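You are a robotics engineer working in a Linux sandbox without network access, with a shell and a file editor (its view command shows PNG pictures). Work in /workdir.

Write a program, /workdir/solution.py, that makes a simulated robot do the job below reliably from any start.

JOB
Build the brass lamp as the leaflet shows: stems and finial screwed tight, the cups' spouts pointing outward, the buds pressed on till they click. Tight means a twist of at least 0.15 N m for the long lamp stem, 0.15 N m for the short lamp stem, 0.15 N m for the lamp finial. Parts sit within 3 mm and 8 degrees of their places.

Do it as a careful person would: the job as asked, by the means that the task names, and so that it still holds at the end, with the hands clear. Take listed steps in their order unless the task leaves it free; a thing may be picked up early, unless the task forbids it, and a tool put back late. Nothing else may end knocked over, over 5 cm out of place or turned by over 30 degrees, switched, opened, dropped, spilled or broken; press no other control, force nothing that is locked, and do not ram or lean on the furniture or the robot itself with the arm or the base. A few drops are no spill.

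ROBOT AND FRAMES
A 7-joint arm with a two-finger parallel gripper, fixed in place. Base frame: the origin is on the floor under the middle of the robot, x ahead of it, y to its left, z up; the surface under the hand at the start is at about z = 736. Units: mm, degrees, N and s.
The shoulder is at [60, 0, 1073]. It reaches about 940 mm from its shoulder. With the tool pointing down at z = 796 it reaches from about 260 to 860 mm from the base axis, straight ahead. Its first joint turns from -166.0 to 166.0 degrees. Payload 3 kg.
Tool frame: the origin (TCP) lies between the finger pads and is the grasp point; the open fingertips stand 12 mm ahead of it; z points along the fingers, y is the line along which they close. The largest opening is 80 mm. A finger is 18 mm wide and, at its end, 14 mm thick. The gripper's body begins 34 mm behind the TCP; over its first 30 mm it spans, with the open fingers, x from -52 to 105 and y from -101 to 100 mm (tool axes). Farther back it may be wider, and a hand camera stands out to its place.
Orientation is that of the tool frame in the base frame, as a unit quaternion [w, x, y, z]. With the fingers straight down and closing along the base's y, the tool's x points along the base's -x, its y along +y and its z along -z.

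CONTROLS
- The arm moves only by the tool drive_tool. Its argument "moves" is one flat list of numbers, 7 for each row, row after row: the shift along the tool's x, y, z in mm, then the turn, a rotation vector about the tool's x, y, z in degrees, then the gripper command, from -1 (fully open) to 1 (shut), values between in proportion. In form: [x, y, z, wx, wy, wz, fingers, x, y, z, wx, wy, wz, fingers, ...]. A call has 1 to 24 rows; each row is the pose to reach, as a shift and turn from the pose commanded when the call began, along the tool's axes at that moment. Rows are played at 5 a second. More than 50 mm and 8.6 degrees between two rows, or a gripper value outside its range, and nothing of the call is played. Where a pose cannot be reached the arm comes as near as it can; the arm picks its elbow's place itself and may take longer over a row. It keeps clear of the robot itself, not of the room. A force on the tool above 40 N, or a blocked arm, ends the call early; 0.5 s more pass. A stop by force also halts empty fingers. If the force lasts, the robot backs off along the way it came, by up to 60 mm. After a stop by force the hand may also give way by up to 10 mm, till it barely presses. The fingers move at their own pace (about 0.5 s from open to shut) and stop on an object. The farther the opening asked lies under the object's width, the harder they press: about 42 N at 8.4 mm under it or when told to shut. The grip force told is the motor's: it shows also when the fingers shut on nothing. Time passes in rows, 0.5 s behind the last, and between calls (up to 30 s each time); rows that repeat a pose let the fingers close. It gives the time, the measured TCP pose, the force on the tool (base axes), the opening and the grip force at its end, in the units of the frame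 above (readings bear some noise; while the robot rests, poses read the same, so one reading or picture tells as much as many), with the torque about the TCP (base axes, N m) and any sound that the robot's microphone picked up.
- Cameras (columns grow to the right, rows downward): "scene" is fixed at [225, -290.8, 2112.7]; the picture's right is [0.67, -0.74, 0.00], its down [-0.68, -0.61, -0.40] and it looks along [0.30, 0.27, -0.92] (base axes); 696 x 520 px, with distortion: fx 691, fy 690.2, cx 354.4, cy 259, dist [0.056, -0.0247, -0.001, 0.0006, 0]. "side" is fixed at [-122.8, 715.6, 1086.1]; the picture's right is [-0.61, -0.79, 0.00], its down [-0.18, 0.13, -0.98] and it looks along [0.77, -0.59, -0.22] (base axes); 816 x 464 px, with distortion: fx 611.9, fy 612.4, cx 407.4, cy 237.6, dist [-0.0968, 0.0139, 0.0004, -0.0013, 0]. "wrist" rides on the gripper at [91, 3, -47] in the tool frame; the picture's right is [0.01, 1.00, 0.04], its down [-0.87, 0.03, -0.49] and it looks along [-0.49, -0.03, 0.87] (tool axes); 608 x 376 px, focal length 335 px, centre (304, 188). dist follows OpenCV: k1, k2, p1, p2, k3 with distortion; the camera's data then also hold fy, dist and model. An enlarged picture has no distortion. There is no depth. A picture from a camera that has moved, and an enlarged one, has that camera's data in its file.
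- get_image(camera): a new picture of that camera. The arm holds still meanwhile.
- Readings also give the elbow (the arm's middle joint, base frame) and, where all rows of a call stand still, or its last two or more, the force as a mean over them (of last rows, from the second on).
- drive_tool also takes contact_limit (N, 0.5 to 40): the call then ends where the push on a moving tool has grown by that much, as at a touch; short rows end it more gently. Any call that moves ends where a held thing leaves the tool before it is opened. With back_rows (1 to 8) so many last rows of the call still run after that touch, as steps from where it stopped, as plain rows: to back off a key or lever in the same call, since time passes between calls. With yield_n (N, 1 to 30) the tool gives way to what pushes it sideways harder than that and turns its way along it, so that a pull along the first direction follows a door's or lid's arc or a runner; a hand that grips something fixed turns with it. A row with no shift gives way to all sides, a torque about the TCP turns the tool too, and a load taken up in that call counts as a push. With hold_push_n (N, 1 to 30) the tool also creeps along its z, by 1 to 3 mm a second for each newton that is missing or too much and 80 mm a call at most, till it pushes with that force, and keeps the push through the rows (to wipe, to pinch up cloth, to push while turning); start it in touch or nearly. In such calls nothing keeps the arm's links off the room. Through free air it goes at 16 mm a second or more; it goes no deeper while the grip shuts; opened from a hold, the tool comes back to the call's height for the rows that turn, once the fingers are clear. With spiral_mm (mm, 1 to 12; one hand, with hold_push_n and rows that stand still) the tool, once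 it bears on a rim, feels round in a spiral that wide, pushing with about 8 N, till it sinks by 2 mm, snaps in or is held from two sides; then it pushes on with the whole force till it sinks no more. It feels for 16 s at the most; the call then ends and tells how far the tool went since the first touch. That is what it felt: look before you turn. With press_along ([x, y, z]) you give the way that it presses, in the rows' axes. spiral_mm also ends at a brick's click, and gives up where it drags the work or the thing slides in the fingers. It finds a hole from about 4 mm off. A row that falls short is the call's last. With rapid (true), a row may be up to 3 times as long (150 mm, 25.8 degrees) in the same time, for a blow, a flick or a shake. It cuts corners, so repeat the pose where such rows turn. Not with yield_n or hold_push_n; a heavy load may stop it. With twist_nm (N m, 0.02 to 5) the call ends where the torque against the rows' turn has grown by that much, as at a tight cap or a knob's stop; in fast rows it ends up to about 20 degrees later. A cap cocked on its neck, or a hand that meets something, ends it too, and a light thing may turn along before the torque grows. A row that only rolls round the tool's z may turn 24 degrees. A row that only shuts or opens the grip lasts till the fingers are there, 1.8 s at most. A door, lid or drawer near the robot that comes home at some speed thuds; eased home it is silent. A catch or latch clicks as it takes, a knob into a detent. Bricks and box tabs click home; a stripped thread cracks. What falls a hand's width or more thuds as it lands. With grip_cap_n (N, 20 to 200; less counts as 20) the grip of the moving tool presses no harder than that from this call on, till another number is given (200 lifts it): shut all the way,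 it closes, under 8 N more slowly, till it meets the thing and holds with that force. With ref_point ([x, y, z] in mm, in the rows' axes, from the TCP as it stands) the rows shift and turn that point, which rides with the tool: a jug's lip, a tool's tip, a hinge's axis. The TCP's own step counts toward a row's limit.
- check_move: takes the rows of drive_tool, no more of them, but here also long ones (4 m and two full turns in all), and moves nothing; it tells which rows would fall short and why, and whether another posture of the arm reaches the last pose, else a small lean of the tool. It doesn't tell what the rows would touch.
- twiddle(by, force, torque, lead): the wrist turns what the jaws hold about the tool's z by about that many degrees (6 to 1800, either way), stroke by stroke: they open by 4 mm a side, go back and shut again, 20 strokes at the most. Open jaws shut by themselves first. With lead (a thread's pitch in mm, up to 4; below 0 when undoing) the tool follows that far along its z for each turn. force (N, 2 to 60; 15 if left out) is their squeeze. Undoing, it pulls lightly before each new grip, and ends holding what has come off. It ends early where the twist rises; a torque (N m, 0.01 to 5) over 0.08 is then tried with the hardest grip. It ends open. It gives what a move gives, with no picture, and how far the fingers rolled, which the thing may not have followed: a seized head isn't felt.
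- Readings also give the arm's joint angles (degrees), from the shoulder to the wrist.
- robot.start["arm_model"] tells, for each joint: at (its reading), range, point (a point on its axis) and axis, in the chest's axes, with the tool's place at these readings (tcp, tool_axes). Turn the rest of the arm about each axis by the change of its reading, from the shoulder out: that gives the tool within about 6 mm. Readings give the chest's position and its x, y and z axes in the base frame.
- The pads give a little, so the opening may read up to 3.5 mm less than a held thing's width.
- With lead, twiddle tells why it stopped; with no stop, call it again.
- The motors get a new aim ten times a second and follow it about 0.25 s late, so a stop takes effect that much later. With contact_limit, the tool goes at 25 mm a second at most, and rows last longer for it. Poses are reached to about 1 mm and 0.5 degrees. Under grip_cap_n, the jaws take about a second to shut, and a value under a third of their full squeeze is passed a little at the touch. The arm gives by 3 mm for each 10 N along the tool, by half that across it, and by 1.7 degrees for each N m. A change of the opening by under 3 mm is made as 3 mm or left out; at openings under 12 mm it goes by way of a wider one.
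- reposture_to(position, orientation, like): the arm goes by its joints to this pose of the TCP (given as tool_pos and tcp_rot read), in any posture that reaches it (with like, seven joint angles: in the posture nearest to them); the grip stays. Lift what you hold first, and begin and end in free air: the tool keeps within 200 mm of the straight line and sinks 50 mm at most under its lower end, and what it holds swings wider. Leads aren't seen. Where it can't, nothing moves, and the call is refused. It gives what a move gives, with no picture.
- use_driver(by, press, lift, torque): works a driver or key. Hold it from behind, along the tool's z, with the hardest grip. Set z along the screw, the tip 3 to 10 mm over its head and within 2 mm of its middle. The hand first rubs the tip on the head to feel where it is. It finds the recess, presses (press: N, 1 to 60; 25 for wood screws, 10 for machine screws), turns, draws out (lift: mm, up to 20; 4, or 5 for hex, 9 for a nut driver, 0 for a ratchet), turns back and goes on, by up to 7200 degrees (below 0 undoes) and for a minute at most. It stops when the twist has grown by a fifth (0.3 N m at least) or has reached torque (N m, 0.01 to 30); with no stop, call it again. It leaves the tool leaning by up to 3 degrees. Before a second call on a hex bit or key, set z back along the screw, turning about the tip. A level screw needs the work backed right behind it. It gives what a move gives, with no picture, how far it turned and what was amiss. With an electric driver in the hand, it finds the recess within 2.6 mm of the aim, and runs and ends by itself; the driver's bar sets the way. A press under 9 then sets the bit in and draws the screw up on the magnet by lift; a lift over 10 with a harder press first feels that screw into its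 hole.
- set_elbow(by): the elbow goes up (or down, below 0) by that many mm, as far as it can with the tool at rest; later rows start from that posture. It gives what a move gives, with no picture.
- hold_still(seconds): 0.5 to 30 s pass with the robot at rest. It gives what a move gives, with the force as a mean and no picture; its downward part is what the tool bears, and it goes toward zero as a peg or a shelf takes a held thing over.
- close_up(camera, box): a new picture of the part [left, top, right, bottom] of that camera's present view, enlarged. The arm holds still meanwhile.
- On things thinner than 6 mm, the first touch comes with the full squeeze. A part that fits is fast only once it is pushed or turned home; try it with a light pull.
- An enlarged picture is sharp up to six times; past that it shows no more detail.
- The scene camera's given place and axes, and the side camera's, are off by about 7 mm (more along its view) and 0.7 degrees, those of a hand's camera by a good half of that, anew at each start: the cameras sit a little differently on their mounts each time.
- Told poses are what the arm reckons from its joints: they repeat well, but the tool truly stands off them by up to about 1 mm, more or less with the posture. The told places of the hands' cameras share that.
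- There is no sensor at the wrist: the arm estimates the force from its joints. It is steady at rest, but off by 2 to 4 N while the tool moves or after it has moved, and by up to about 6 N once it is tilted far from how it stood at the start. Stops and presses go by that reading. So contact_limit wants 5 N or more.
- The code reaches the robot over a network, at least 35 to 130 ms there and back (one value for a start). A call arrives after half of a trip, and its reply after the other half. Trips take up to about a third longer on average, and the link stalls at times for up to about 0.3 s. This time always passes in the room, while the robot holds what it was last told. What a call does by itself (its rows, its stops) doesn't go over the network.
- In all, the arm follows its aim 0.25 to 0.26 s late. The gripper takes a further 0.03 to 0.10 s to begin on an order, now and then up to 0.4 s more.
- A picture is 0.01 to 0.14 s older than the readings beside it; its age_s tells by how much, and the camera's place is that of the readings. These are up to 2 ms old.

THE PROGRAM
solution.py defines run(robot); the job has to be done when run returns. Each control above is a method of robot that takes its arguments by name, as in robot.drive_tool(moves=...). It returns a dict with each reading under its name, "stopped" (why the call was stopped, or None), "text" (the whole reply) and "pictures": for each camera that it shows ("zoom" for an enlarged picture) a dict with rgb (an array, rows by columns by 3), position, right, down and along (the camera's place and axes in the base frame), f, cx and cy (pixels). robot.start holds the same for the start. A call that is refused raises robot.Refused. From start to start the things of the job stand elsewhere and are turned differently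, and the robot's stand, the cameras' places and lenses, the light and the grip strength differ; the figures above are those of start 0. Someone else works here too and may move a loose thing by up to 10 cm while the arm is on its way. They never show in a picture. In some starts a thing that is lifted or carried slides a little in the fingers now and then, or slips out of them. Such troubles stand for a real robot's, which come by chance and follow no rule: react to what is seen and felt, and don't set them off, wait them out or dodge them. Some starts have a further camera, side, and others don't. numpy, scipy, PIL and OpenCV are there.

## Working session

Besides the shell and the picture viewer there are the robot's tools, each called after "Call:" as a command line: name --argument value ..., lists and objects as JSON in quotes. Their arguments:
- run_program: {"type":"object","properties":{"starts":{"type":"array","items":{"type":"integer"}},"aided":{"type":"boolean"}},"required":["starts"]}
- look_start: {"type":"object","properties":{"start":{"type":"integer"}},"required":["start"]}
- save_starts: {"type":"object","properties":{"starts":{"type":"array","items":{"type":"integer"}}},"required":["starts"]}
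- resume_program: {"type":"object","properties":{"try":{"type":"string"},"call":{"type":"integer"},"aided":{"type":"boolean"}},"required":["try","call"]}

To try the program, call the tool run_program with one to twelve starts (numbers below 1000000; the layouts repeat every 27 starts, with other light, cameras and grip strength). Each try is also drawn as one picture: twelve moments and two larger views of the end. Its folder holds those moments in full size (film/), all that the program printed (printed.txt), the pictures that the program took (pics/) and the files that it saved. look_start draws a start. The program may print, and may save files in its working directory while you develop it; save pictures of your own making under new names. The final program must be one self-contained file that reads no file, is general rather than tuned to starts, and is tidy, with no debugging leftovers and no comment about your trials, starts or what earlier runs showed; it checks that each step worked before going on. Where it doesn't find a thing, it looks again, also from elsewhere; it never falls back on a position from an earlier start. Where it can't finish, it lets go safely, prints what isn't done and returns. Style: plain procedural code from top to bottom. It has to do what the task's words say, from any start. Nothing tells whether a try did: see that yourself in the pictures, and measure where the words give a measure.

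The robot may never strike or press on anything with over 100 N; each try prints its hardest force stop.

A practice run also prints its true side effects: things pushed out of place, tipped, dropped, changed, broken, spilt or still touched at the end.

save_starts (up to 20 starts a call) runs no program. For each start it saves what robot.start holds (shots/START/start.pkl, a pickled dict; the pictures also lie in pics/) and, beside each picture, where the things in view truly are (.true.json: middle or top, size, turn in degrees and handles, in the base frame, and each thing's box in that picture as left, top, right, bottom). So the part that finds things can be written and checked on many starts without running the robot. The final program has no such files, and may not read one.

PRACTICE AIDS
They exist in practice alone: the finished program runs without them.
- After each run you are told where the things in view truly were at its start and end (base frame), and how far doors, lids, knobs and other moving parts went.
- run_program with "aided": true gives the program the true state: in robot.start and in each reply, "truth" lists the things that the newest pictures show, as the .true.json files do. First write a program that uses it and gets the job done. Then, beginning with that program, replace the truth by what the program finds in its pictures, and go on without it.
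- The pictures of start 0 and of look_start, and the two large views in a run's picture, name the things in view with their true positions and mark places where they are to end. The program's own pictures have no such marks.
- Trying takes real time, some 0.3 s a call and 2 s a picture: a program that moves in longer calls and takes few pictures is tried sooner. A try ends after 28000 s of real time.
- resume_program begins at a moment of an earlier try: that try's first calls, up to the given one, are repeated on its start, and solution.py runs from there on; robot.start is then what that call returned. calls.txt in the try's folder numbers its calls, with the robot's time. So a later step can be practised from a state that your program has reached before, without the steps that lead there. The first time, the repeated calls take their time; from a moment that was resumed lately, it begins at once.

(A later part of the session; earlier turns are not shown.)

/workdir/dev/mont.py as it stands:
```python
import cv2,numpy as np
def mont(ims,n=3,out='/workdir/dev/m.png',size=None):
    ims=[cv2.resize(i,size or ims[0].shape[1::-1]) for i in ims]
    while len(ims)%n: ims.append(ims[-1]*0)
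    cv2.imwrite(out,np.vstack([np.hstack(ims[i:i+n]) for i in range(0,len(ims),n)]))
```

Call:
run_program --starts '[233,234,235,239,242,243,244,245,247,248,249,250]'

```text
start 233: the program ran to its end; ended at 1613 s after 808 calls; force stops 0; side effects: none; picture: runs/043_start233/film.png
truly, at the start (base frame, mm): lamp foot middle [541.0, 21.0, 778.0], turned 97.0 degrees; round drip dish middle [770.0, -170.0, 760.0], turned 100.0 degrees; five-armed lamp branch middle [597.0, 372.0, 767.0], turned -179.0 degrees; five-lipped oil bowl middle [784.0, -370.0, 761.0], turned -96.0 degrees; spouted oil cup middle [471.0, -245.0, 752.0], turned 89.0 degrees; spouted oil cup middle [625.0, -390.0, 760.0], turned -83.0 degrees; spouted oil cup middle [430.0, -343.0, 752.0], turned 134.0 degrees; spouted oil cup middle [590.0, -214.0, 760.0], turned -148.0 degrees; spouted oil cup middle [614.0, -462.0, 752.0], turned 146.0 degrees; long lamp stem middle [429.0, 143.0, 760.0], turned 113.0 degrees; short lamp stem middle [601.0, 190.0, 789.0], turned -1.0 degrees; lamp finial middle [763.0, -19.0, 758.0], turned 117.0 degrees; lamp bud middle [676.0, -355.0, 760.0], turned 171.0 degrees; lamp bud middle [664.0, -266.0, 760.0], turned -90.0 degrees; lamp bud middle [774.0, -297.0, 760.0], turned -50.0 degrees; lamp bud middle [717.0, -300.0, 763.0], turned 100.0 degrees
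truly, at the end (base frame, mm): lamp foot middle [477.0, 24.0, 778.0], turned 90.0 degrees; round drip dish middle [477.0, 24.0, 792.0], turned 114.0 degrees; five-armed lamp branch middle [471.0, 27.0, 874.0], turned 59.0 degrees; five-lipped oil bowl middle [476.0, 24.0, 933.0], turned -157.0 degrees; spouted oil cup middle [554.0, 29.0, 878.0], turned 5.0 degrees; spouted oil cup middle [411.0, 63.0, 878.0], turned 149.0 degrees; spouted oil cup middle [508.0, -48.0, 878.0], turned -67.0 degrees; spouted oil cup middle [495.0, 99.0, 878.0], turned 78.0 degrees; spouted oil cup middle [419.0, -27.0, 878.0], turned -139.0 degrees; long lamp stem middle [477.0, 24.0, 845.0], turned 171.0 degrees; short lamp stem middle [477.0, 24.0, 916.0], turned -109.0 degrees; lamp finial middle [477.0, 24.0, 968.0], turned 77.0 degrees; lamp bud middle [493.0, 93.0, 892.0], turned 117.0 degrees; lamp bud middle [423.0, -24.0, 892.0], turned -156.0 degrees; lamp bud middle [505.0, -43.0, 892.0], turned 94.0 degrees; lamp bud middle [415.0, 60.0, 892.0], turned -15.0 degrees
Trying again: the views of the foot disagree
The lamp is built.

start 234: the program ran to its end; ended at 1715 s after 889 calls; force stops 0; side effects: none; picture: runs/043_start234/film.png
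truly, at the start (base frame, mm): lamp foot middle [585.0, 42.0, 770.0], turned -168.0 degrees; round drip dish middle [727.0, -142.0, 752.0], turned 90.0 degrees; five-armed lamp branch middle [640.0, 440.0, 760.0], turned 53.0 degrees; five-lipped oil bowl middle [766.0, -303.0, 753.0], turned -38.0 degrees; spouted oil cup middle [514.0, -148.0, 752.0], turned 77.0 degrees; spouted oil cup middle [561.0, -237.0, 752.0], turned 156.0 degrees; spouted oil cup middle [500.0, -249.0, 752.0], turned 135.0 degrees; spouted oil cup middle [389.0, -114.0, 744.0], turned 132.0 degrees; spouted oil cup middle [583.0, -399.0, 744.0], turned -125.0 degrees; long lamp stem middle [458.0, 278.0, 752.0], turned -94.0 degrees; short lamp stem middle [616.0, 264.0, 757.0], turned 46.0 degrees; lamp finial middle [744.0, 209.0, 758.0], turned -71.0 degrees; lamp bud middle [574.0, -112.0, 752.0], turned 60.0 degrees; lamp bud middle [658.0, -318.0, 752.0], turned 2.0 degrees; lamp bud middle [491.0, -50.0, 744.0], turned 103.0 degrees; lamp bud middle [651.0, -261.0, 755.0], turned 90.0 degrees
truly, at the end (base frame, mm): lamp foot middle [653.0, 24.0, 770.0], turned -176.0 degrees; round drip dish middle [653.0, 24.0, 784.0], turned 107.0 degrees; five-armed lamp branch middle [655.0, 30.0, 867.0], turned -13.0 degrees; five-lipped oil bowl middle [653.0, 23.0, 925.0], turned -158.0 degrees; spouted oil cup middle [730.0, 31.0, 870.0], turned 5.0 degrees; spouted oil cup middle [595.0, -27.0, 870.0], turned -139.0 degrees; spouted oil cup middle [683.0, -47.0, 870.0], turned -67.0 degrees; spouted oil cup middle [671.0, 99.0, 870.0], turned 78.0 degrees; spouted oil cup middle [587.0, 64.0, 870.0], turned 150.0 degrees; long lamp stem middle [653.0, 24.0, 837.0], turned -33.0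 degrees; short lamp stem middle [653.0, 24.0, 908.0], turned -117.0 degrees; lamp finial middle [653.0, 24.0, 960.0], turned -136.0 degrees; lamp bud middle [599.0, -24.0, 884.0], turned -121.0 degrees; lamp bud middle [682.0, -43.0, 884.0], turned -85.0 degrees; lamp bud middle [725.0, 30.0, 884.0], turned 87.0 degrees; lamp bud middle [592.0, 61.0, 884.0], turned -24.0 degrees
Trying again: the foot isn't where it was seen
The lamp is built.

start 235: the program ran to its end; ended at 1718 s after 869 calls; force stops 0; side effects: none; picture: runs/043_start235/film.png
truly, at the start (base frame, mm): lamp foot middle [531.0, 319.0, 774.0], turned -120.0 degrees; round drip dish middle [785.0, 234.0, 757.0], turned 123.0 degrees; five-armed lamp branch middle [466.0, 703.0, 764.0], turned 39.0 degrees; five-lipped oil bowl middle [926.0, 91.0, 757.0], turned 38.0 degrees; spouted oil cup middle [608.0, 125.0, 756.0], turned -50.0 degrees; spouted oil cup middle [662.0, 52.0, 756.0], turned 78.0 degrees; spouted oil cup middle [674.0, -60.0, 752.0], turned 162.0 degrees; spouted oil cup middle [639.0, 191.0, 756.0], turned 103.0 degrees; spouted oil cup middle [755.0, -11.0, 756.0], turned 152.0 degrees; long lamp stem middle [367.0, 343.0, 756.0], turned -80.0 degrees; short lamp stem middle [485.0, 504.0, 785.0], turned 86.0 degrees; lamp finial middle [607.0, 576.0, 763.0], turned -115.0 degrees; lamp bud middle [591.0, 186.0, 756.0], turned -2.0 degrees; lamp bud middle [751.0, 81.0, 756.0], turned -146.0 degrees; lamp bud middle [857.0, 63.0, 756.0], turned -176.0 degrees; lamp bud middle [663.0, 255.0, 748.0], turned 128.0 degrees
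truly, at the end (base frame, mm): lamp foot middle [528.0, 320.0, 774.0], turned -127.0 degrees; round drip dish middle [529.0, 321.0, 789.0], turned 76.0 degrees; five-armed lamp branch middle [534.0, 316.0, 871.0], turned -125.0 degrees; five-lipped oil bowl middle [528.0, 319.0, 929.0], turned -127.0 degrees; spouted oil cup middle [506.0, 246.0, 874.0], turned -107.0 degrees; spouted oil cup middle [503.0, 393.0, 874.0], turned 109.0 degrees; spouted oil cup middle [590.0, 366.0, 874.0], turned 37.0 degrees; spouted oil cup middle [591.0, 276.0, 874.0], turned -35.0 degrees; spouted oil cup middle [451.0, 319.0, 874.0], turned -179.0 degrees; long lamp stem middle [528.0, 320.0, 842.0], turned 11.0 degrees; short lamp stem middle [528.0, 320.0, 912.0], turned -25.0 degrees; lamp finial middle [528.0, 320.0, 965.0], turned 102.0 degrees; lamp bud middle [507.0, 251.0, 889.0], turned 58.0 degrees; lamp bud middle [456.0, 318.0, 889.0], turned 162.0 degrees; lamp bud middle [504.0, 388.0, 889.0], turned -48.0 degrees; lamp bud middle [585.0, 363.0, 889.0], turned -41.0 degrees
The lamp is built.

start 239: the program ran to its end; ended at 1542 s after 788 calls; force stops 0; side effects: none; picture: runs/043_start239/film.png
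truly, at the start (base frame, mm): lamp foot middle [496.0, 443.0, 777.0], turned 153.0 degrees; round drip dish middle [741.0, 342.0, 760.0], turned 130.0 degrees; five-armed lamp branch middle [334.0, 713.0, 767.0], turned -21.0 degrees; five-lipped oil bowl middle [852.0, 223.0, 760.0], turned -76.0 degrees; spouted oil cup middle [553.0, 230.0, 759.0], turned 24.0 degrees; spouted oil cup middle [561.0, 91.0, 751.0], turned 160.0 degrees; spouted oil cup middle [673.0, 95.0, 759.0], turned -4.0 degrees; spouted oil cup middle [639.0, 170.0, 759.0], turned -41.0 degrees; spouted oil cup middle [757.0, 101.0, 759.0], turned -50.0 degrees; long lamp stem middle [305.0, 503.0, 767.0], turned -137.0 degrees; short lamp stem middle [379.0, 528.0, 788.0], turned -128.0 degrees; lamp finial middle [531.0, 614.0, 766.0], turned -11.0 degrees; lamp bud middle [663.0, 317.0, 763.0], turned 130.0 degrees; lamp bud middle [653.0, 247.0, 760.0], turned 39.0 degrees; lamp bud middle [751.0, 172.0, 760.0], turned -145.0 degrees; lamp bud middle [760.0, 203.0, 763.0], turned 130.0 degrees
truly, at the end (base frame, mm): lamp foot middle [496.0, 440.0, 777.0], turned 149.0 degrees; round drip dish middle [496.0, 440.0, 792.0], turned 157.0 degrees; five-armed lamp branch middle [502.0, 437.0, 874.0], turned -113.0 degrees; five-lipped oil bowl middle [496.0, 440.0, 932.0], turned 175.0 degrees; spouted oil cup middle [457.0, 506.0, 877.0], turned 120.0 degrees; spouted oil cup middle [489.0, 363.0, 877.0], turned -95.0 degrees; spouted oil cup middle [547.0, 498.0, 877.0], turned 50.0 degrees; spouted oil cup middle [568.0, 409.0, 877.0], turned -23.0 degrees; spouted oil cup middle [421.0, 424.0, 877.0], turned -168.0 degrees; long lamp stem middle [496.0, 440.0, 845.0], turned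 63.0 degrees; short lamp stem middle [496.0, 440.0, 915.0], turned 122.0 degrees; lamp finial middle [496.0, 440.0, 968.0], turned -52.0 degrees; lamp bud middle [426.0, 424.0, 892.0], turned 16.0 degrees; lamp bud middle [543.0, 494.0, 892.0], turned -112.0 degrees; lamp bud middle [459.0, 502.0, 892.0], turned 118.0 degrees; lamp bud middle [489.0, 369.0, 892.0], turned 162.0 degrees
Trying again: the long stem isn't where it was
The lamp is built.

start 242: the program ran to its end; ended at 1770 s after 929 calls; force stops 0; side effects: none; picture: runs/043_start242/film.png
truly, at the start (base frame, mm): lamp foot middle [529.0, 114.0, 764.0], turned 22.0 degrees; round drip dish middle [745.0, -10.0, 747.0], turned 101.0 degrees; five-armed lamp branch middle [544.0, 428.0, 754.0], turned 157.0 degrees; five-lipped oil bowl middle [790.0, -163.0, 747.0], turned 116.0 degrees; spouted oil cup middle [394.0, -60.0, 738.0], turned 86.0 degrees; spouted oil cup middle [646.0, -262.0, 738.0], turned 106.0 degrees; spouted oil cup middle [540.0, -313.0, 738.0], turned 154.0 degrees; spouted oil cup middle [600.0, -73.0, 746.0], turned 59.0 degrees; spouted oil cup middle [633.0, -142.0, 746.0], turned 4.0 degrees; long lamp stem middle [457.0, 248.0, 751.0], turned -31.0 degrees; short lamp stem middle [581.0, 295.0, 751.0], turned 177.0 degrees; lamp finial middle [705.0, 140.0, 745.0], turned 104.0 degrees; lamp bud middle [666.0, 6.0, 750.0], turned 101.0 degrees; lamp bud middle [565.0, 21.0, 747.0], turned 115.0 degrees; lamp bud middle [538.0, -31.0, 747.0], turned 28.0 degrees; lamp bud middle [711.0, -186.0, 747.0], turned -94.0 degrees
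truly, at the end (base frame, mm): lamp foot middle [515.0, 106.0, 764.0], turned 14.0 degrees; round drip dish middle [514.0, 107.0, 779.0], turned 112.0 degrees; five-armed lamp branch middle [508.0, 109.0, 861.0], turned 70.0 degrees; five-lipped oil bowl middle [515.0, 106.0, 919.0], turned -2.0 degrees; spouted oil cup middle [589.0, 127.0, 864.0], turned 16.0 degrees; spouted oil cup middle [467.0, 46.0, 864.0], turned -129.0 degrees; spouted oil cup middle [442.0, 133.0, 864.0], turned 160.0 degrees; spouted oil cup middle [517.0, 183.0, 864.0], turned 87.0 degrees; spouted oil cup middle [558.0, 41.0, 864.0], turned -56.0 degrees; long lamp stem middle [515.0, 106.0, 832.0], turned 19.0 degrees; short lamp stem middle [515.0, 106.0, 902.0], turned 71.0 degrees; lamp finial middle [515.0, 106.0, 955.0], turned -91.0 degrees; lamp bud middle [447.0, 131.0, 879.0], turned -4.0 degrees; lamp bud middle [470.0, 50.0, 879.0], turned -58.0 degrees; lamp bud middle [584.0, 126.0, 879.0], turned 56.0 degrees; lamp bud middle [555.0, 46.0, 879.0], turned -68.0 degrees
The lamp is built.

start 243: the program ran to its end; ended at 1626 s after 837 calls; force stops 0; side effects: none; picture: runs/043_start243/film.png
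truly, at the start (base frame, mm): lamp foot middle [646.0, 102.0, 764.0], turned 162.0 degrees; round drip dish middle [790.0, -85.0, 746.0], turned 96.0 degrees; five-armed lamp branch middle [628.0, 423.0, 753.0], turned -18.0 degrees; five-lipped oil bowl middle [803.0, -221.0, 747.0], turned 96.0 degrees; spouted oil cup middle [496.0, -113.0, 738.0], turned 113.0 degrees; spouted oil cup middle [467.0, -192.0, 738.0], turned -87.0 degrees; spouted oil cup middle [538.0, -302.0, 738.0], turned 34.0 degrees; spouted oil cup middle [647.0, -67.0, 746.0], turned -82.0 degrees; spouted oil cup middle [652.0, -237.0, 746.0], turned -28.0 degrees; long lamp stem middle [543.0, 286.0, 754.0], turned -133.0 degrees; short lamp stem middle [599.0, 241.0, 775.0], turned 49.0 degrees; lamp finial middle [775.0, 283.0, 752.0], turned 43.0 degrees; lamp bud middle [672.0, -14.0, 738.0], turned -14.0 degrees; lamp bud middle [717.0, -111.0, 749.0], turned 96.0 degrees; lamp bud middle [862.0, -280.0, 746.0], turned -111.0 degrees; lamp bud middle [735.0, -298.0, 746.0], turned -46.0 degrees
truly, at the end (base frame, mm): lamp foot middle [642.0, 104.0, 764.0], turned 160.0 degrees; round drip dish middle [641.0, 104.0, 778.0], turned 99.0 degrees; five-armed lamp branch middle [648.0, 105.0, 860.0], turned -75.0 degrees; five-lipped oil bowl middle [642.0, 103.0, 918.0], turned -2.0 degrees; spouted oil cup middle [594.0, 43.0, 864.0], turned -129.0 degrees; spouted oil cup middle [684.0, 39.0, 864.0], turned -57.0 degrees; spouted oil cup middle [645.0, 180.0, 864.0], turned 88.0 degrees; spouted oil cup middle [569.0, 130.0, 864.0], turned 159.0 degrees; spouted oil cup middle [716.0, 124.0, 864.0], turned 16.0 degrees; long lamp stem middle [642.0, 104.0, 831.0], turned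 48.0 degrees; short lamp stem middle [642.0, 104.0, 901.0], turned -58.0 degrees; lamp finial middle [642.0, 104.0, 954.0], turned 78.0 degrees; lamp bud middle [681.0, 43.0, 878.0], turned -45.0 degrees; lamp bud middle [597.0, 47.0, 878.0], turned -156.0 degrees; lamp bud middle [711.0, 123.0, 878.0], turned 178.0 degrees; lamp bud middle [645.0, 175.0, 878.0], turned 115.0 degrees
Trying again: the long stem isn't where it was
The lamp is built.

start 244: the program ran to its end; ended at 1605 s after 830 calls; force stops 0; side effects: none; picture: runs/043_start244/film.png
truly, at the start (base frame, mm): lamp foot middle [601.0, 64.0, 769.0], turned -68.0 degrees; round drip dish middle [773.0, -84.0, 752.0], turned 106.0 degrees; five-armed lamp branch middle [565.0, 337.0, 759.0], turned 158.0 degrees; five-lipped oil bowl middle [830.0, -277.0, 752.0], turned 108.0 degrees; spouted oil cup middle [538.0, -145.0, 751.0], turned -79.0 degrees; spouted oil cup middle [491.0, -244.0, 743.0], turned 49.0 degrees; spouted oil cup middle [506.0, -347.0, 743.0], turned 74.0 degrees; spouted oil cup middle [620.0, -151.0, 751.0], turned -100.0 degrees; spouted oil cup middle [709.0, -374.0, 743.0], turned -9.0 degrees; long lamp stem middle [507.0, 188.0, 759.0], turned 90.0 degrees; short lamp stem middle [607.0, 235.0, 780.0], turned 114.0 degrees; lamp finial middle [764.0, 82.0, 750.0], turned 55.0 degrees; lamp bud middle [690.0, -278.0, 752.0], turned -23.0 degrees; lamp bud middle [585.0, -38.0, 743.0], turned 26.0 degrees; lamp bud middle [720.0, -171.0, 755.0], turned 106.0 degrees; lamp bud middle [733.0, -219.0, 755.0], turned 106.0 degrees
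truly, at the end (base frame, mm): lamp foot middle [600.0, 61.0, 769.0], turned -69.0 degrees; round drip dish middle [600.0, 62.0, 784.0], turned 73.0 degrees; five-armed lamp branch middle [602.0, 68.0, 866.0], turned -9.0 degrees; five-lipped oil bowl middle [601.0, 61.0, 924.0], turned -8.0 degrees; spouted oil cup middle [636.0, -8.0, 869.0], turned -63.0 degrees; spouted oil cup middle [613.0, 137.0, 869.0], turned 80.0 degrees; spouted oil cup middle [546.0, 7.0, 869.0], turned -135.0 degrees; spouted oil cup middle [532.0, 96.0, 869.0], turned 153.0 degrees; spouted oil cup middle [677.0, 73.0, 869.0], turned 8.0 degrees; long lamp stem middle [600.0, 61.0, 837.0], turned 106.0 degrees; short lamp stem middle [600.0, 61.0, 907.0], turned -2.0 degrees; lamp finial middle [600.0, 61.0, 960.0], turned 66.0 degrees; lamp bud middle [612.0, 132.0, 884.0], turned -92.0 degrees; lamp bud middle [634.0, -3.0, 884.0], turned -125.0 degrees; lamp bud middle [537.0, 94.0, 884.0], turned -8.0 degrees; lamp bud middle [550.0, 11.0, 884.0], turned -155.0 degrees
Trying again: the long stem isn't where it was
Trying again: the fingers got no proper hold of the finial
The lamp is built.

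start 245: the program ran to its end; ended at 1856 s after 1010 calls; force stops 0; side effects: none; picture: runs/043_start245/film.png
truly, at the start (base frame, mm): lamp foot middle [537.0, -364.0, 781.0], turned 57.0 degrees; round drip dish middle [515.0, -606.0, 763.0], turned 51.0 degrees; five-armed lamp branch middle [766.0, -93.0, 770.0], turned -134.0 degrees; five-lipped oil bowl middle [450.0, -773.0, 764.0], turned 168.0 degrees; spouted oil cup middle [351.0, -440.0, 763.0], turned 60.0 degrees; spouted oil cup middle [184.0, -517.0, 755.0], turned 70.0 degrees; spouted oil cup middle [226.0, -610.0, 763.0], turned 60.0 degrees; spouted oil cup middle [426.0, -495.0, 763.0], turned 44.0 degrees; spouted oil cup middle [324.0, -627.0, 763.0], turned 9.0 degrees; long lamp stem middle [529.0, -232.0, 763.0], turned 81.0 degrees; short lamp stem middle [625.0, -242.0, 768.0], turned 55.0 degrees; lamp finial middle [781.0, -263.0, 769.0], turned 148.0 degrees; lamp bud middle [448.0, -406.0, 755.0], turned 115.0 degrees; lamp bud middle [374.0, -749.0, 763.0], turned 33.0 degrees; lamp bud middle [389.0, -698.0, 763.0], turned 22.0 degrees; lamp bud middle [304.0, -695.0, 763.0], turned -122.0 degrees
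truly, at the end (base frame, mm): lamp foot middle [533.0, -366.0, 781.0], turned 58.0 degrees; round drip dish middle [534.0, -366.0, 795.0], turned 62.0 degrees; five-armed lamp branch middle [531.0, -372.0, 877.0], turned 165.0 degrees; five-lipped oil bowl middle [534.0, -365.0, 936.0], turned 20.0 degrees; spouted oil cup middle [514.0, -440.0, 881.0], turned -104.0 degrees; spouted oil cup middle [505.0, -294.0, 881.0], turned 111.0 degrees; spouted oil cup middle [456.0, -370.0, 881.0], turned -176.0 degrees; spouted oil cup middle [592.0, -317.0, 881.0], turned 39.0 degrees; spouted oil cup middle [598.0, -408.0, 881.0], turned -33.0 degrees; long lamp stem middle [533.0, -366.0, 848.0], turned 110.0 degrees; short lamp stem middle [533.0, -366.0, 919.0], turned 167.0 degrees; lamp finial middle [533.0, -366.0, 971.0], turned 27.0 degrees; lamp bud middle [507.0, -298.0, 895.0], turned 124.0 degrees; lamp bud middle [589.0, -320.0, 895.0], turned -147.0 degrees; lamp bud middle [461.0, -370.0, 895.0], turned -11.0 degrees; lamp bud middle [515.0, -435.0, 895.0], turned -124.0 degrees
Trying again: the fingers got no proper hold of the long stem
The lamp is built.

start 247: the program ran to its end; ended at 1667 s after 832 calls; force stops 0; side effects: none; picture: runs/043_start247/film.png
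truly, at the start (base frame, mm): lamp foot middle [470.0, 503.0, 782.0], turned 127.0 degrees; round drip dish middle [710.0, 450.0, 764.0], turned 131.0 degrees; five-armed lamp branch middle [304.0, 794.0, 772.0], turned 72.0 degrees; five-lipped oil bowl middle [822.0, 325.0, 765.0], turned -5.0 degrees; spouted oil cup middle [445.0, 250.0, 756.0], turned 126.0 degrees; spouted oil cup middle [565.0, 174.0, 756.0], turned -76.0 degrees; spouted oil cup middle [781.0, 159.0, 756.0], turned -19.0 degrees; spouted oil cup middle [587.0, 297.0, 764.0], turned -21.0 degrees; spouted oil cup middle [656.0, 237.0, 764.0], turned -30.0 degrees; long lamp stem middle [293.0, 587.0, 772.0], turned 43.0 degrees; short lamp stem middle [328.0, 655.0, 793.0], turned 88.0 degrees; lamp finial middle [524.0, 615.0, 762.0], turned 175.0 degrees; lamp bud middle [633.0, 426.0, 767.0], turned 131.0 degrees; lamp bud middle [511.0, 372.0, 764.0], turned 80.0 degrees; lamp bud middle [645.0, 352.0, 764.0], turned 49.0 degrees; lamp bud middle [756.0, 256.0, 764.0], turned -111.0 degrees
truly, at the end (base frame, mm): lamp foot middle [466.0, 496.0, 782.0], turned 121.0 degrees; round drip dish middle [466.0, 496.0, 796.0], turned 101.0 degrees; five-armed lamp branch middle [473.0, 493.0, 879.0], turned -108.0 degrees; five-lipped oil bowl middle [466.0, 495.0, 937.0], turned -110.0 degrees; spouted oil cup middle [421.0, 558.0, 882.0], turned 126.0 degrees; spouted oil cup middle [511.0, 558.0, 882.0], turned 54.0 degrees; spouted oil cup middle [539.0, 472.0, 882.0], turned -18.0 degrees; spouted oil cup middle [466.0, 418.0, 882.0], turned -90.0 degrees; spouted oil cup middle [393.0, 472.0, 882.0], turned -162.0 degrees; long lamp stem middle [466.0, 496.0, 849.0], turned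 24.0 degrees; short lamp stem middle [466.0, 496.0, 920.0], turned -46.0 degrees; lamp finial middle [466.0, 496.0, 972.0], turned 117.0 degrees; lamp bud middle [398.0, 473.0, 897.0], turned 18.0 degrees; lamp bud middle [424.0, 554.0, 897.0], turned 81.0 degrees; lamp bud middle [509.0, 554.0, 897.0], turned 68.0 degrees; lamp bud middle [535.0, 473.0, 897.0], turned -35.0 degrees
Trying again: the bud isn't where it was
The lamp is built.

start 248: the program ran to its end; ended at 3034 s after 1995 calls; force stops 0; side effects: lamp cup3 on the floor; picture: runs/043_start248/film.png
truly, at the start (base frame, mm): lamp foot middle [624.0, 160.0, 776.0], turned 103.0 degrees; round drip dish middle [792.0, -3.0, 759.0], turned 103.0 degrees; five-armed lamp branch middle [557.0, 480.0, 766.0], turned 10.0 degrees; five-lipped oil bowl middle [823.0, -135.0, 759.0], turned 103.0 degrees; spouted oil cup middle [619.0, -18.0, 758.0], turned 66.0 degrees; spouted oil cup middle [637.0, -137.0, 758.0], turned 142.0 degrees; spouted oil cup middle [432.0, -183.0, 750.0], turned 80.0 degrees; spouted oil cup middle [427.0, -85.0, 750.0], turned 20.0 degrees; spouted oil cup middle [697.0, -283.0, 750.0], turned 30.0 degrees; long lamp stem middle [565.0, 290.0, 766.0], turned 92.0 degrees; short lamp stem middle [608.0, 362.0, 763.0], turned 120.0 degrees; lamp finial middle [674.0, 327.0, 765.0], turned 160.0 degrees; lamp bud middle [637.0, 34.0, 759.0], turned 14.0 degrees; lamp bud middle [658.0, 78.0, 750.0], turned -64.0 degrees; lamp bud middle [757.0, -222.0, 759.0], turned 0.0 degrees; lamp bud middle [685.0, -56.0, 759.0], turned -147.0 degrees
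truly, at the end (base frame, mm): lamp foot middle [623.0, 160.0, 776.0], turned 95.0 degrees; round drip dish middle [623.0, 160.0, 791.0], turned 116.0 degrees; five-armed lamp branch middle [630.0, 161.0, 873.0], turned -74.0 degrees; five-lipped oil bowl middle [823.0, -135.0, 759.0], turned 103.0 degrees; spouted oil cup middle [627.0, 236.0, 876.0], turned 90.0 degrees; spouted oil cup middle [575.0, 99.0, 876.0], turned -128.0 degrees; spouted oil cup middle [551.0, 187.0, 876.0], turned 160.0 degrees; spouted oil cup middle [447.0, -370.0, 10.0], turned 156.0 degrees; spouted oil cup middle [666.0, 95.0, 876.0], turned -56.0 degrees; long lamp stem middle [623.0, 160.0, 844.0], turned -139.0 degrees; short lamp stem middle [623.0, 160.0, 914.0], turned -106.0 degrees; lamp finial middle [394.0, 269.0, 757.0], turned 160.0 degrees; lamp bud middle [541.0, -200.0, 750.0], turned -61.0 degrees; lamp bud middle [377.0, 412.0, 750.0], turned 15.0 degrees; lamp bud middle [762.0, -241.0, 750.0], turned -60.0 degrees; lamp bud middle [685.0, -58.0, 758.0], turned -77.0 degrees
Trying again: the cup left the fingers
Trying again: the cup left the fingers
Trying again: the fingers got no proper hold of the cup
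Trying again: no cup is to be found
Trying again: no cup is to be found
Trying again: no cup is to be found
Trying again: no cup is to be found
Trying again: no cup is to be found
Trying again: no cup is to be found
Trying again: no cup is to be found
Trying again: no cup is to be found
Trying again: no cup is to be found
Trying again: no cup is to be found
Trying again: no cup is to be found
Trying again: no cup is to be found
Not done: a cup isn't mounted; a bud isn't mounted; a bud isn't mounted; a bud isn't mounted; a bud isn't mounted; a bud isn't mounted; a bowl isn't mounted; a finial isn't mounted

start 249: the program ran to its end; ended at 1819 s after 943 calls; force stops 0; side effects: none; picture: runs/043_start249/film.png
truly, at the start (base frame, mm): lamp foot middle [567.0, 356.0, 764.0], turned 133.0 degrees; round drip dish middle [790.0, 253.0, 747.0], turned 125.0 degrees; five-armed lamp branch middle [502.0, 612.0, 754.0], turned -138.0 degrees; five-lipped oil bowl middle [923.0, 129.0, 747.0], turned 23.0 degrees; spouted oil cup middle [500.0, 67.0, 738.0], turned -118.0 degrees; spouted oil cup middle [690.0, 113.0, 746.0], turned -116.0 degrees; spouted oil cup middle [537.0, -21.0, 738.0], turned 97.0 degrees; spouted oil cup middle [666.0, 208.0, 746.0], turned 133.0 degrees; spouted oil cup middle [769.0, -56.0, 738.0], turned 36.0 degrees; long lamp stem middle [390.0, 498.0, 754.0], turned 163.0 degrees; short lamp stem middle [505.0, 484.0, 751.0], turned -143.0 degrees; lamp finial middle [695.0, 459.0, 745.0], turned -47.0 degrees; lamp bud middle [584.0, 188.0, 746.0], turned -157.0 degrees; lamp bud middle [794.0, 101.0, 746.0], turned -119.0 degrees; lamp bud middle [663.0, 247.0, 746.0], turned 60.0 degrees; lamp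 bud middle [879.0, 46.0, 738.0], turned -45.0 degrees
truly, at the end (base frame, mm): lamp foot middle [566.0, 352.0, 764.0], turned 133.0 degrees; round drip dish middle [565.0, 353.0, 779.0], turned 129.0 degrees; five-armed lamp branch middle [564.0, 346.0, 861.0], turned 163.0 degrees; five-lipped oil bowl middle [565.0, 352.0, 919.0], turned -124.0 degrees; spouted oil cup middle [629.0, 309.0, 864.0], turned -35.0 degrees; spouted oil cup middle [489.0, 352.0, 864.0], turned -179.0 degrees; spouted oil cup middle [627.0, 399.0, 864.0], turned 37.0 degrees; spouted oil cup middle [543.0, 279.0, 864.0], turned -107.0 degrees; spouted oil cup middle [541.0, 426.0, 864.0], turned 109.0 degrees; long lamp stem middle [566.0, 352.0, 832.0], turned -94.0 degrees; short lamp stem middle [566.0, 352.0, 902.0], turned 101.0 degrees; lamp finial middle [566.0, 352.0, 954.0], turned -66.0 degrees; lamp bud middle [545.0, 284.0, 879.0], turned -85.0 degrees; lamp bud middle [494.0, 352.0, 879.0], turned -9.0 degrees; lamp bud middle [543.0, 421.0, 879.0], turned 141.0 degrees; lamp bud middle [623.0, 396.0, 879.0], turned -41.0 degrees
The lamp is built.

start 250: the program ran to its end; ended at 1861 s after 935 calls; force stops 0; side effects: none; picture: runs/043_start250/film.png
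truly, at the start (base frame, mm): lamp foot middle [595.0, 57.0, 769.0], turned 8.0 degrees; round drip dish middle [800.0, -107.0, 751.0], turned 97.0 degrees; five-armed lamp branch middle [602.0, 449.0, 759.0], turned 89.0 degrees; five-lipped oil bowl middle [870.0, -298.0, 752.0], turned 21.0 degrees; spouted oil cup middle [548.0, -134.0, 747.0], turned -72.0 degrees; spouted oil cup middle [570.0, -367.0, 743.0], turned 31.0 degrees; spouted oil cup middle [570.0, -253.0, 751.0], turned -155.0 degrees; spouted oil cup middle [667.0, -130.0, 751.0], turned -106.0 degrees; spouted oil cup middle [669.0, -381.0, 743.0], turned -126.0 degrees; long lamp stem middle [528.0, 197.0, 759.0], turned 174.0 degrees; short lamp stem middle [635.0, 251.0, 780.0], turned 101.0 degrees; lamp finial middle [674.0, 220.0, 757.0], turned -22.0 degrees; lamp bud middle [722.0, -85.0, 754.0], turned 97.0 degrees; lamp bud middle [608.0, -64.0, 751.0], turned 84.0 degrees; lamp bud middle [531.0, -84.0, 743.0], turned -77.0 degrees; lamp bud middle [740.0, -233.0, 754.0], turned 97.0 degrees
truly, at the end (base frame, mm): lamp foot middle [593.0, 56.0, 769.0], turned 4.0 degrees; round drip dish middle [593.0, 56.0, 783.0], turned 97.0 degrees; five-armed lamp branch middle [594.0, 63.0, 865.0], turned -8.0 degrees; five-lipped oil bowl middle [593.0, 56.0, 924.0], turned -79.0 degrees; spouted oil cup middle [669.0, 69.0, 869.0], turned 11.0 degrees; spouted oil cup middle [604.0, 132.0, 869.0], turned 81.0 degrees; spouted oil cup middle [539.0, 1.0, 869.0], turned -134.0 degrees; spouted oil cup middle [524.0, 90.0, 869.0], turned 154.0 degrees; spouted oil cup middle [629.0, -12.0, 869.0], turned -62.0 degrees; long lamp stem middle [593.0, 56.0, 836.0], turned 10.0 degrees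; short lamp stem middle [593.0, 56.0, 907.0], turned -14.0 degrees; lamp finial middle [593.0, 56.0, 959.0], turned 115.0 degrees; lamp bud middle [543.0, 4.0, 883.0], turned 166.0 degrees; lamp bud middle [627.0, -8.0, 883.0], turned -72.0 degrees; lamp bud middle [603.0, 127.0, 883.0], turned -9.0 degrees; lamp bud middle [528.0, 88.0, 883.0], turned -21.0 degrees
Trying again: something has come to lie in the hand's way
The lamp is built.
```

```bash
cd /workdir && for r in 244 245 248; do echo == $r; grep -n -B4 "no proper hold" runs/043_start$r/log.txt | cut -c1-260 | head -30; done; cat dev/off.py | head -60
```

```text
== 244
998-PICK finial [757.28 -36.09 756.97] tilt 90 score 0.65 {'p': array([770.52, -57.95, 768.04]), 'width': 26.6, 'regrasps': 1, 'cost': 109.74399099432867, 'jaws': 38.6} 29.76756436675376
999-  #723 drive_tool n=2 to=[-1.7,-0.6,10.3,-0.0,0.3,-0.1,0.0] -> t=1288.7 p=[778.2,-81.2,811.1] F=[-1.0,0.0,-2.7] T=[0.12,-0.09,-0.05] op=38.6 gf=0.1 q=[-21,62,15,60,11,73,-145]
1000-  #724 drive_tool contact_limit=7 n=10 to=[0.0,0.0,49.8,0.1,-0.0,-0.0,0.0] -> t=1291.2 p=[770.4,-57.4,767.6] F=[-1.2,-0.3,-0.6] T=[0.08,-0.13,-0.02] op=38.6 gf=0.0 q=[-19,64,14,64,13,68,-146]
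1001-  #725 drive_tool n=2 to=[0.0,0.0,0.0,0.0,0.0,0.0,1.0] -> t=1292.4 p=[770.4,-57.5,767.6] F=[-1.2,-0.3,-0.8] mF=[-1.31,-0.27,-0.8] T=[0.08,-0.12,-0.03] op=0.0 gf=17.7 q=[-19,64,14,64,13,68,-146]
1002:MISHAP the fingers got no proper hold of the finial ['pick_up']
== 245
224-PICK long stem [ 519.97 -276.24  761.98] tilt 90 score 0.65 {'p': array([ 531.09, -216.76,  770.83]), 'width': 25.7, 'regrasps': 1, 'cost': 129.6995560906093, 'jaws': 37.7} 47.87965320481186
225-  #159 drive_tool n=2 to=[-27.9,-0.3,-7.6,-0.0,5.0,-0.0,0.1] -> t=227.8 p=[538.6,-180.0,804.9] F=[-1.8,3.4,0.6] T=[-0.17,-0.04,0.61] op=37.5 gf=0.0 q=[-1,28,-7,127,-65,50,-32]
226-  #160 drive_tool contact_limit=7 n=11 to=[-0.1,0.2,50.2,0.0,-0.1,0.0,0.1] -> t=230.7 p=[531.8,-217.5,770.9] F=[-0.4,5.0,2.1] T=[-0.08,0.29,0.49] op=37.5 gf=0.1 q=[-4,33,-9,125,-69,46,-30]
227-  #161 drive_tool n=2 to=[0.0,0.0,0.0,0.0,0.0,0.0,1.0] -> t=231.8 p=[531.5,-217.5,770.7] F=[-0.4,4.9,1.9] mF=[-0.37,4.9,1.97] T=[-0.09,0.29,0.5] op=0.0 gf=19.5 q=[-4,33,-9,125,-69,46,-30]
228:MISHAP the fingers got no proper hold of the long stem ['pick_up']
== 248
823-PICK cup [ 620.12 -282.51  756.35] tilt 176 score 0.63 {'p': array([ 620.3 , -283.22,  757.27]), 'width': 41, 'regrasps': 2, 'cost': 455.60205206431436, 'jaws': 53} 0.0
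824-  #627 drive_tool n=2 to=[-0.0,0.0,8.9,0.0,-0.1,0.1,-0.3] -> t=1179.3 p=[620.1,-283.3,807.0] F=[-1.4,0.6,-1.7] T=[0.02,-0.19,-0.04] op=53.4 gf=0.0 q=[-17,36,-9,108,10,35,27]
825-  #628 drive_tool contact_limit=7 n=10 to=[-0.1,0.1,49.9,-0.0,-0.1,-0.1,-0.3] -> t=1181.9 p=[620.9,-283.7,757.9] F=[-1.1,0.0,0.4] T=[0.05,-0.14,0.0] op=53.4 gf=0.1 q=[-18,42,-8,107,11,31,26]
826-  #629 drive_tool n=2 to=[0.0,0.0,0.0,0.0,0.0,0.0,1.0] -> t=1183.5 p=[620.7,-283.7,757.6] F=[-1.2,0.2,0.3] mF=[-1.24,0.12,0.34] T=[0.03,-0.16,0.0] op=0.0 gf=25.6 q=[-18,42,-8,107,11,31,26]
827:MISHAP the fingers got no proper hold of the cup ['pick_up']
"""offline helpers: from off import *"""
import glob,json,pickle,sys,time
import re
log=lambda *a:None
for f in sorted(glob.glob('/workdir/src/*.py')): exec(compile(re.sub(r'(?m)^( *)#D ',r'\1',open(f).read()),f,'exec'))
from mont import mont
np.set_printoptions(precision=2,suppress=True,linewidth=200,legacy="1.25")
import zlib
def load_state(f):
    S.update(pickle.loads(zlib.decompress(open(f,'rb').read()))); S["failed"]=[x for x in S["failed"] if isinstance(x,dict)]
    SHAPES["lamp"] = SHAPES["foot"] + [x for p in S["built"] for x in pieces_of(p)]
    S["off mats"] = distance_to(stamped([np.vstack([cell_places(S["floor"]), points_of(S["lamp"])])])); set_bounds(cell_places(S["off mats"] == 0))
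import os,functools
@functools.cache
def pic_index(run):
    calls=[int(l.split()[0]) for l in open(f'/workdir/runs/{run}/calls.txt') if 'get_image' in l or 'close_up' in l]
    files=sorted((f for f in glob.glob(f'/workdir/runs/{run}/pics/*.png') if not os.path.basename(f).startswith('000')),key=lambda f:int(os.path.basename(f).split('_')[0]))
    op={}; o=80; own=[]
    for l in open(f'/workdir/runs/{run}/log.txt'):
        if l.startswith('  #'):
            m=re.search(r' op=([\d.]+)',l); o=float(m[1]) if m else o; op[int(l.split()[0][1:])]=o
    calls=[c for c in calls if c in op]
    return {c:(f,op[c]) for c,f in zip(calls,files)}
def load_view(run,n):
    f,opening=pic_index(run)[n]; j=json.load(open(f[:-3]+'json'))
    j['rgb']=cv2.imread(f)[...,::-1]
    A=Rotation.from_matrix(np.column_stack([j['right'],j['down'],j['along']])).as_matrix()
    S['R']=A@S['mount'][1].T; S['p']=np.array(j['position'])-S['R']@S['mount'][0]; S['opening']=opening
    return dict(make_view(j),n=n)
def load_views(run,a,b): return [load_view(run,n) for n in pic_index(run) if a<=n<=b]
def states(run): return sorted(int(re.findall(r'state_(\d+)',f)[0]) for f in glob.glob(f'/workdir/runs/{run}/state_*.pkl'))
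def state_before(run,n):
    k=max([s for s in states(run) if s<=n] or states(run)[:1]); load_state(f'/workdir/runs/{run}/state_{k}.pkl'); return k
def draw(v,items,k=2,crop=None,level=True):
    im=cv2.resize(v['rgb'][...,::-1].copy(),None,fx=k,fy=k,interpolation=cv2.INTER_CUBIC)
    if level:
        m=(cv2.resize(v['level'],None,fx=k,fy=k)>0).astype(np.uint8); cv2.drawContours(im,cv2.findContours(m,1,1)[0],-1,(255,255,0),1)
    for pieces,p,R in items:
        for u in outline(v,SHAPES[pieces] if isinstance(pieces,str) else pieces,p,R)[1]:
            cv2.circle(im,tuple(np.round((u+0.5)*k-0.5).astype(int)),1,(0,0,255),-1)
    return im if crop is None else im[crop[1]*k:crop[3]*k,crop[0]*k:crop[2]*k]
NAMES = {"lamp foot": "foot", "round drip dish": "dish", "five-armed lamp branch": "branch", "five-lipped oil bowl": "bowl", "spouted oil cup": "cup", "long lamp stem": "long stem", "short lamp stem": "short stem", "lamp finial": "finial", "lamp bud": "bud"}
def revive(v):
    S['p'],S['R']=v['tool']; A=v['told'][1]
    return make_view(dict(rgb=v['rgb'],position=v['told'][0],right=A[:,0],down=A[:,1],along=A[:,2],f=v['f'],cx=v['centre'][0]+.5,cy=v['centre'][1]+.5))
def load_survey(n):
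    w,c,near,T,st=pickle.load(open(f'/workdir/runs/013_start{n}/survey.pkl','rb')); S.clear(); S.update(st)
    return [revive(v) for v in w],[revive(v) for v in c],[revive(v) for v in near],(T['things'] if isinstance(T,dict) else T)
def map_image(centre,half=330,k=1.4,marks=()):
    low,crown=S['map'][0]; h=np.maximum(low,crown)
    im=cv2.applyColorMap(np.clip(np.sqrt(h)*16,0,255).astype(np.uint8),cv2.COLORMAP_TURBO)
    c=cells(np.asarray(centre,float)).astype(int); r=int(half/CELL)
    im=cv2.copyMakeBorder(im,400,400,400,400,0); im=cv2.resize(im[c[1]-r+400:c[1]+r+400,c[0]-r+400:c[0]+r+400],None,fx=k,fy=k,interpolation=cv2.INTER_NEAREST)
    for pts,col in marks:
        for u in np.reshape((cells(pts)-c+r)*k,(-1,2)): cv2.circle(im,tuple(u.astype(int)),1,col,-1)
    return im[::-1]
def why(part):
    draw_map(part)
    G=grasps_of(part)
    P=np.array([g['p'] for g in G]);R=np.array([g['R'] for g in G])
```

```bash
cd /workdir && grep -n -E "left the fingers|no proper|no cup is|CHECKPOINT|thud" runs/043_start248/log.txt | cut -c1-220 | head -60
```

```text
110:CHECKPOINT 72 built 0 cpu 17
139:CHECKPOINT 93 built 1 cpu 18
147:CHECKPOINT 99 built 1 cpu 19
180:CHECKPOINT 125 built 1 cpu 24
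211:CHECKPOINT 149 built 1 cpu 30
242:CHECKPOINT 173 built 1 cpu 34
273:CHECKPOINT 197 built 1 cpu 43
304:CHECKPOINT 221 built 1 cpu 50
343:CHECKPOINT 250 built 2 cpu 55
351:CHECKPOINT 256 built 2 cpu 55
380:CHECKPOINT 277 built 3 cpu 56
388:CHECKPOINT 283 built 3 cpu 57
422:CHECKPOINT 310 built 3 cpu 60
461:CHECKPOINT 339 built 4 cpu 61
469:CHECKPOINT 345 built 4 cpu 61
501:CHECKPOINT 369 built 5 cpu 64
531:CHECKPOINT 391 built 6 cpu 66
545:MISHAP the cup left the fingers ['pick_up', 'play']
604:CHECKPOINT 445 built 6 cpu 72
617:  #457 drive_tool n=15 to=[112.7,-172.8,-94.6,-0.1,-0.0,77.6,1.0] -> stopped=stopped in row 5: the held thing left the tool; the commanded pose is now the measured one t=937.1 p=[460.5,-55.6,903.3] F=[0.1,1.7,0.8] T=
618:MISHAP the cup left the fingers ['mount', 'travel', 'play']
619:  #458 drive_tool n=2 to=[0.0,0.0,0.0,0.0,0.0,0.0,0.8] -> t=938.1 p=[460.4,-55.7,903.3] F=[-0.1,2.3,0.7] mF=[-0.05,2.24,0.65] T=[-0.33,-0.12,-0.06] op=6.1 gf=0.1 q=[-16,-6,8,155,1,31,-167] heard=thud,thud
751:CHECKPOINT 570 built 6 cpu 81
782:CHECKPOINT 594 built 6 cpu 86
814:CHECKPOINT 618 built 7 cpu 88
827:MISHAP the fingers got no proper hold of the cup ['pick_up']
957:CHECKPOINT 737 built 7 cpu 99
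1005:CHECKPOINT 772 built 7 cpu 105
1036:CHECKPOINT 795 built 8 cpu 106
1037:MISHAP no cup is to be found ['choose_part', 'due_parts']
1157:CHECKPOINT 899 built 8 cpu 113
1158:MISHAP no cup is to be found ['choose_part', 'due_parts']
1282:CHECKPOINT 1007 built 8 cpu 120
1283:MISHAP no cup is to be found ['choose_part', 'due_parts']
1409:CHECKPOINT 1117 built 8 cpu 127
1410:MISHAP no cup is to be found ['choose_part', 'due_parts']
1538:CHECKPOINT 1229 built 8 cpu 133
1539:MISHAP no cup is to be found ['choose_part', 'due_parts']
1663:CHECKPOINT 1337 built 8 cpu 139
1664:MISHAP no cup is to be found ['choose_part', 'due_parts']
1796:CHECKPOINT 1453 built 8 cpu 145
1797:MISHAP no cup is to be found ['choose_part', 'due_parts']
1919:CHECKPOINT 1559 built 8 cpu 150
1920:MISHAP no cup is to be found ['choose_part', 'due_parts']
2042:CHECKPOINT 1665 built 8 cpu 155
2043:MISHAP no cup is to be found ['choose_part', 'due_parts']
2167:CHECKPOINT 1773 built 8 cpu 161
2168:MISHAP no cup is to be found ['choose_part', 'due_parts']
2296:CHECKPOINT 1885 built 8 cpu 167
2297:MISHAP no cup is to be found ['choose_part', 'due_parts']
2419:CHECKPOINT 1991 built 8 cpu 173
2420:MISHAP no cup is to be found ['choose_part', 'due_parts']
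```

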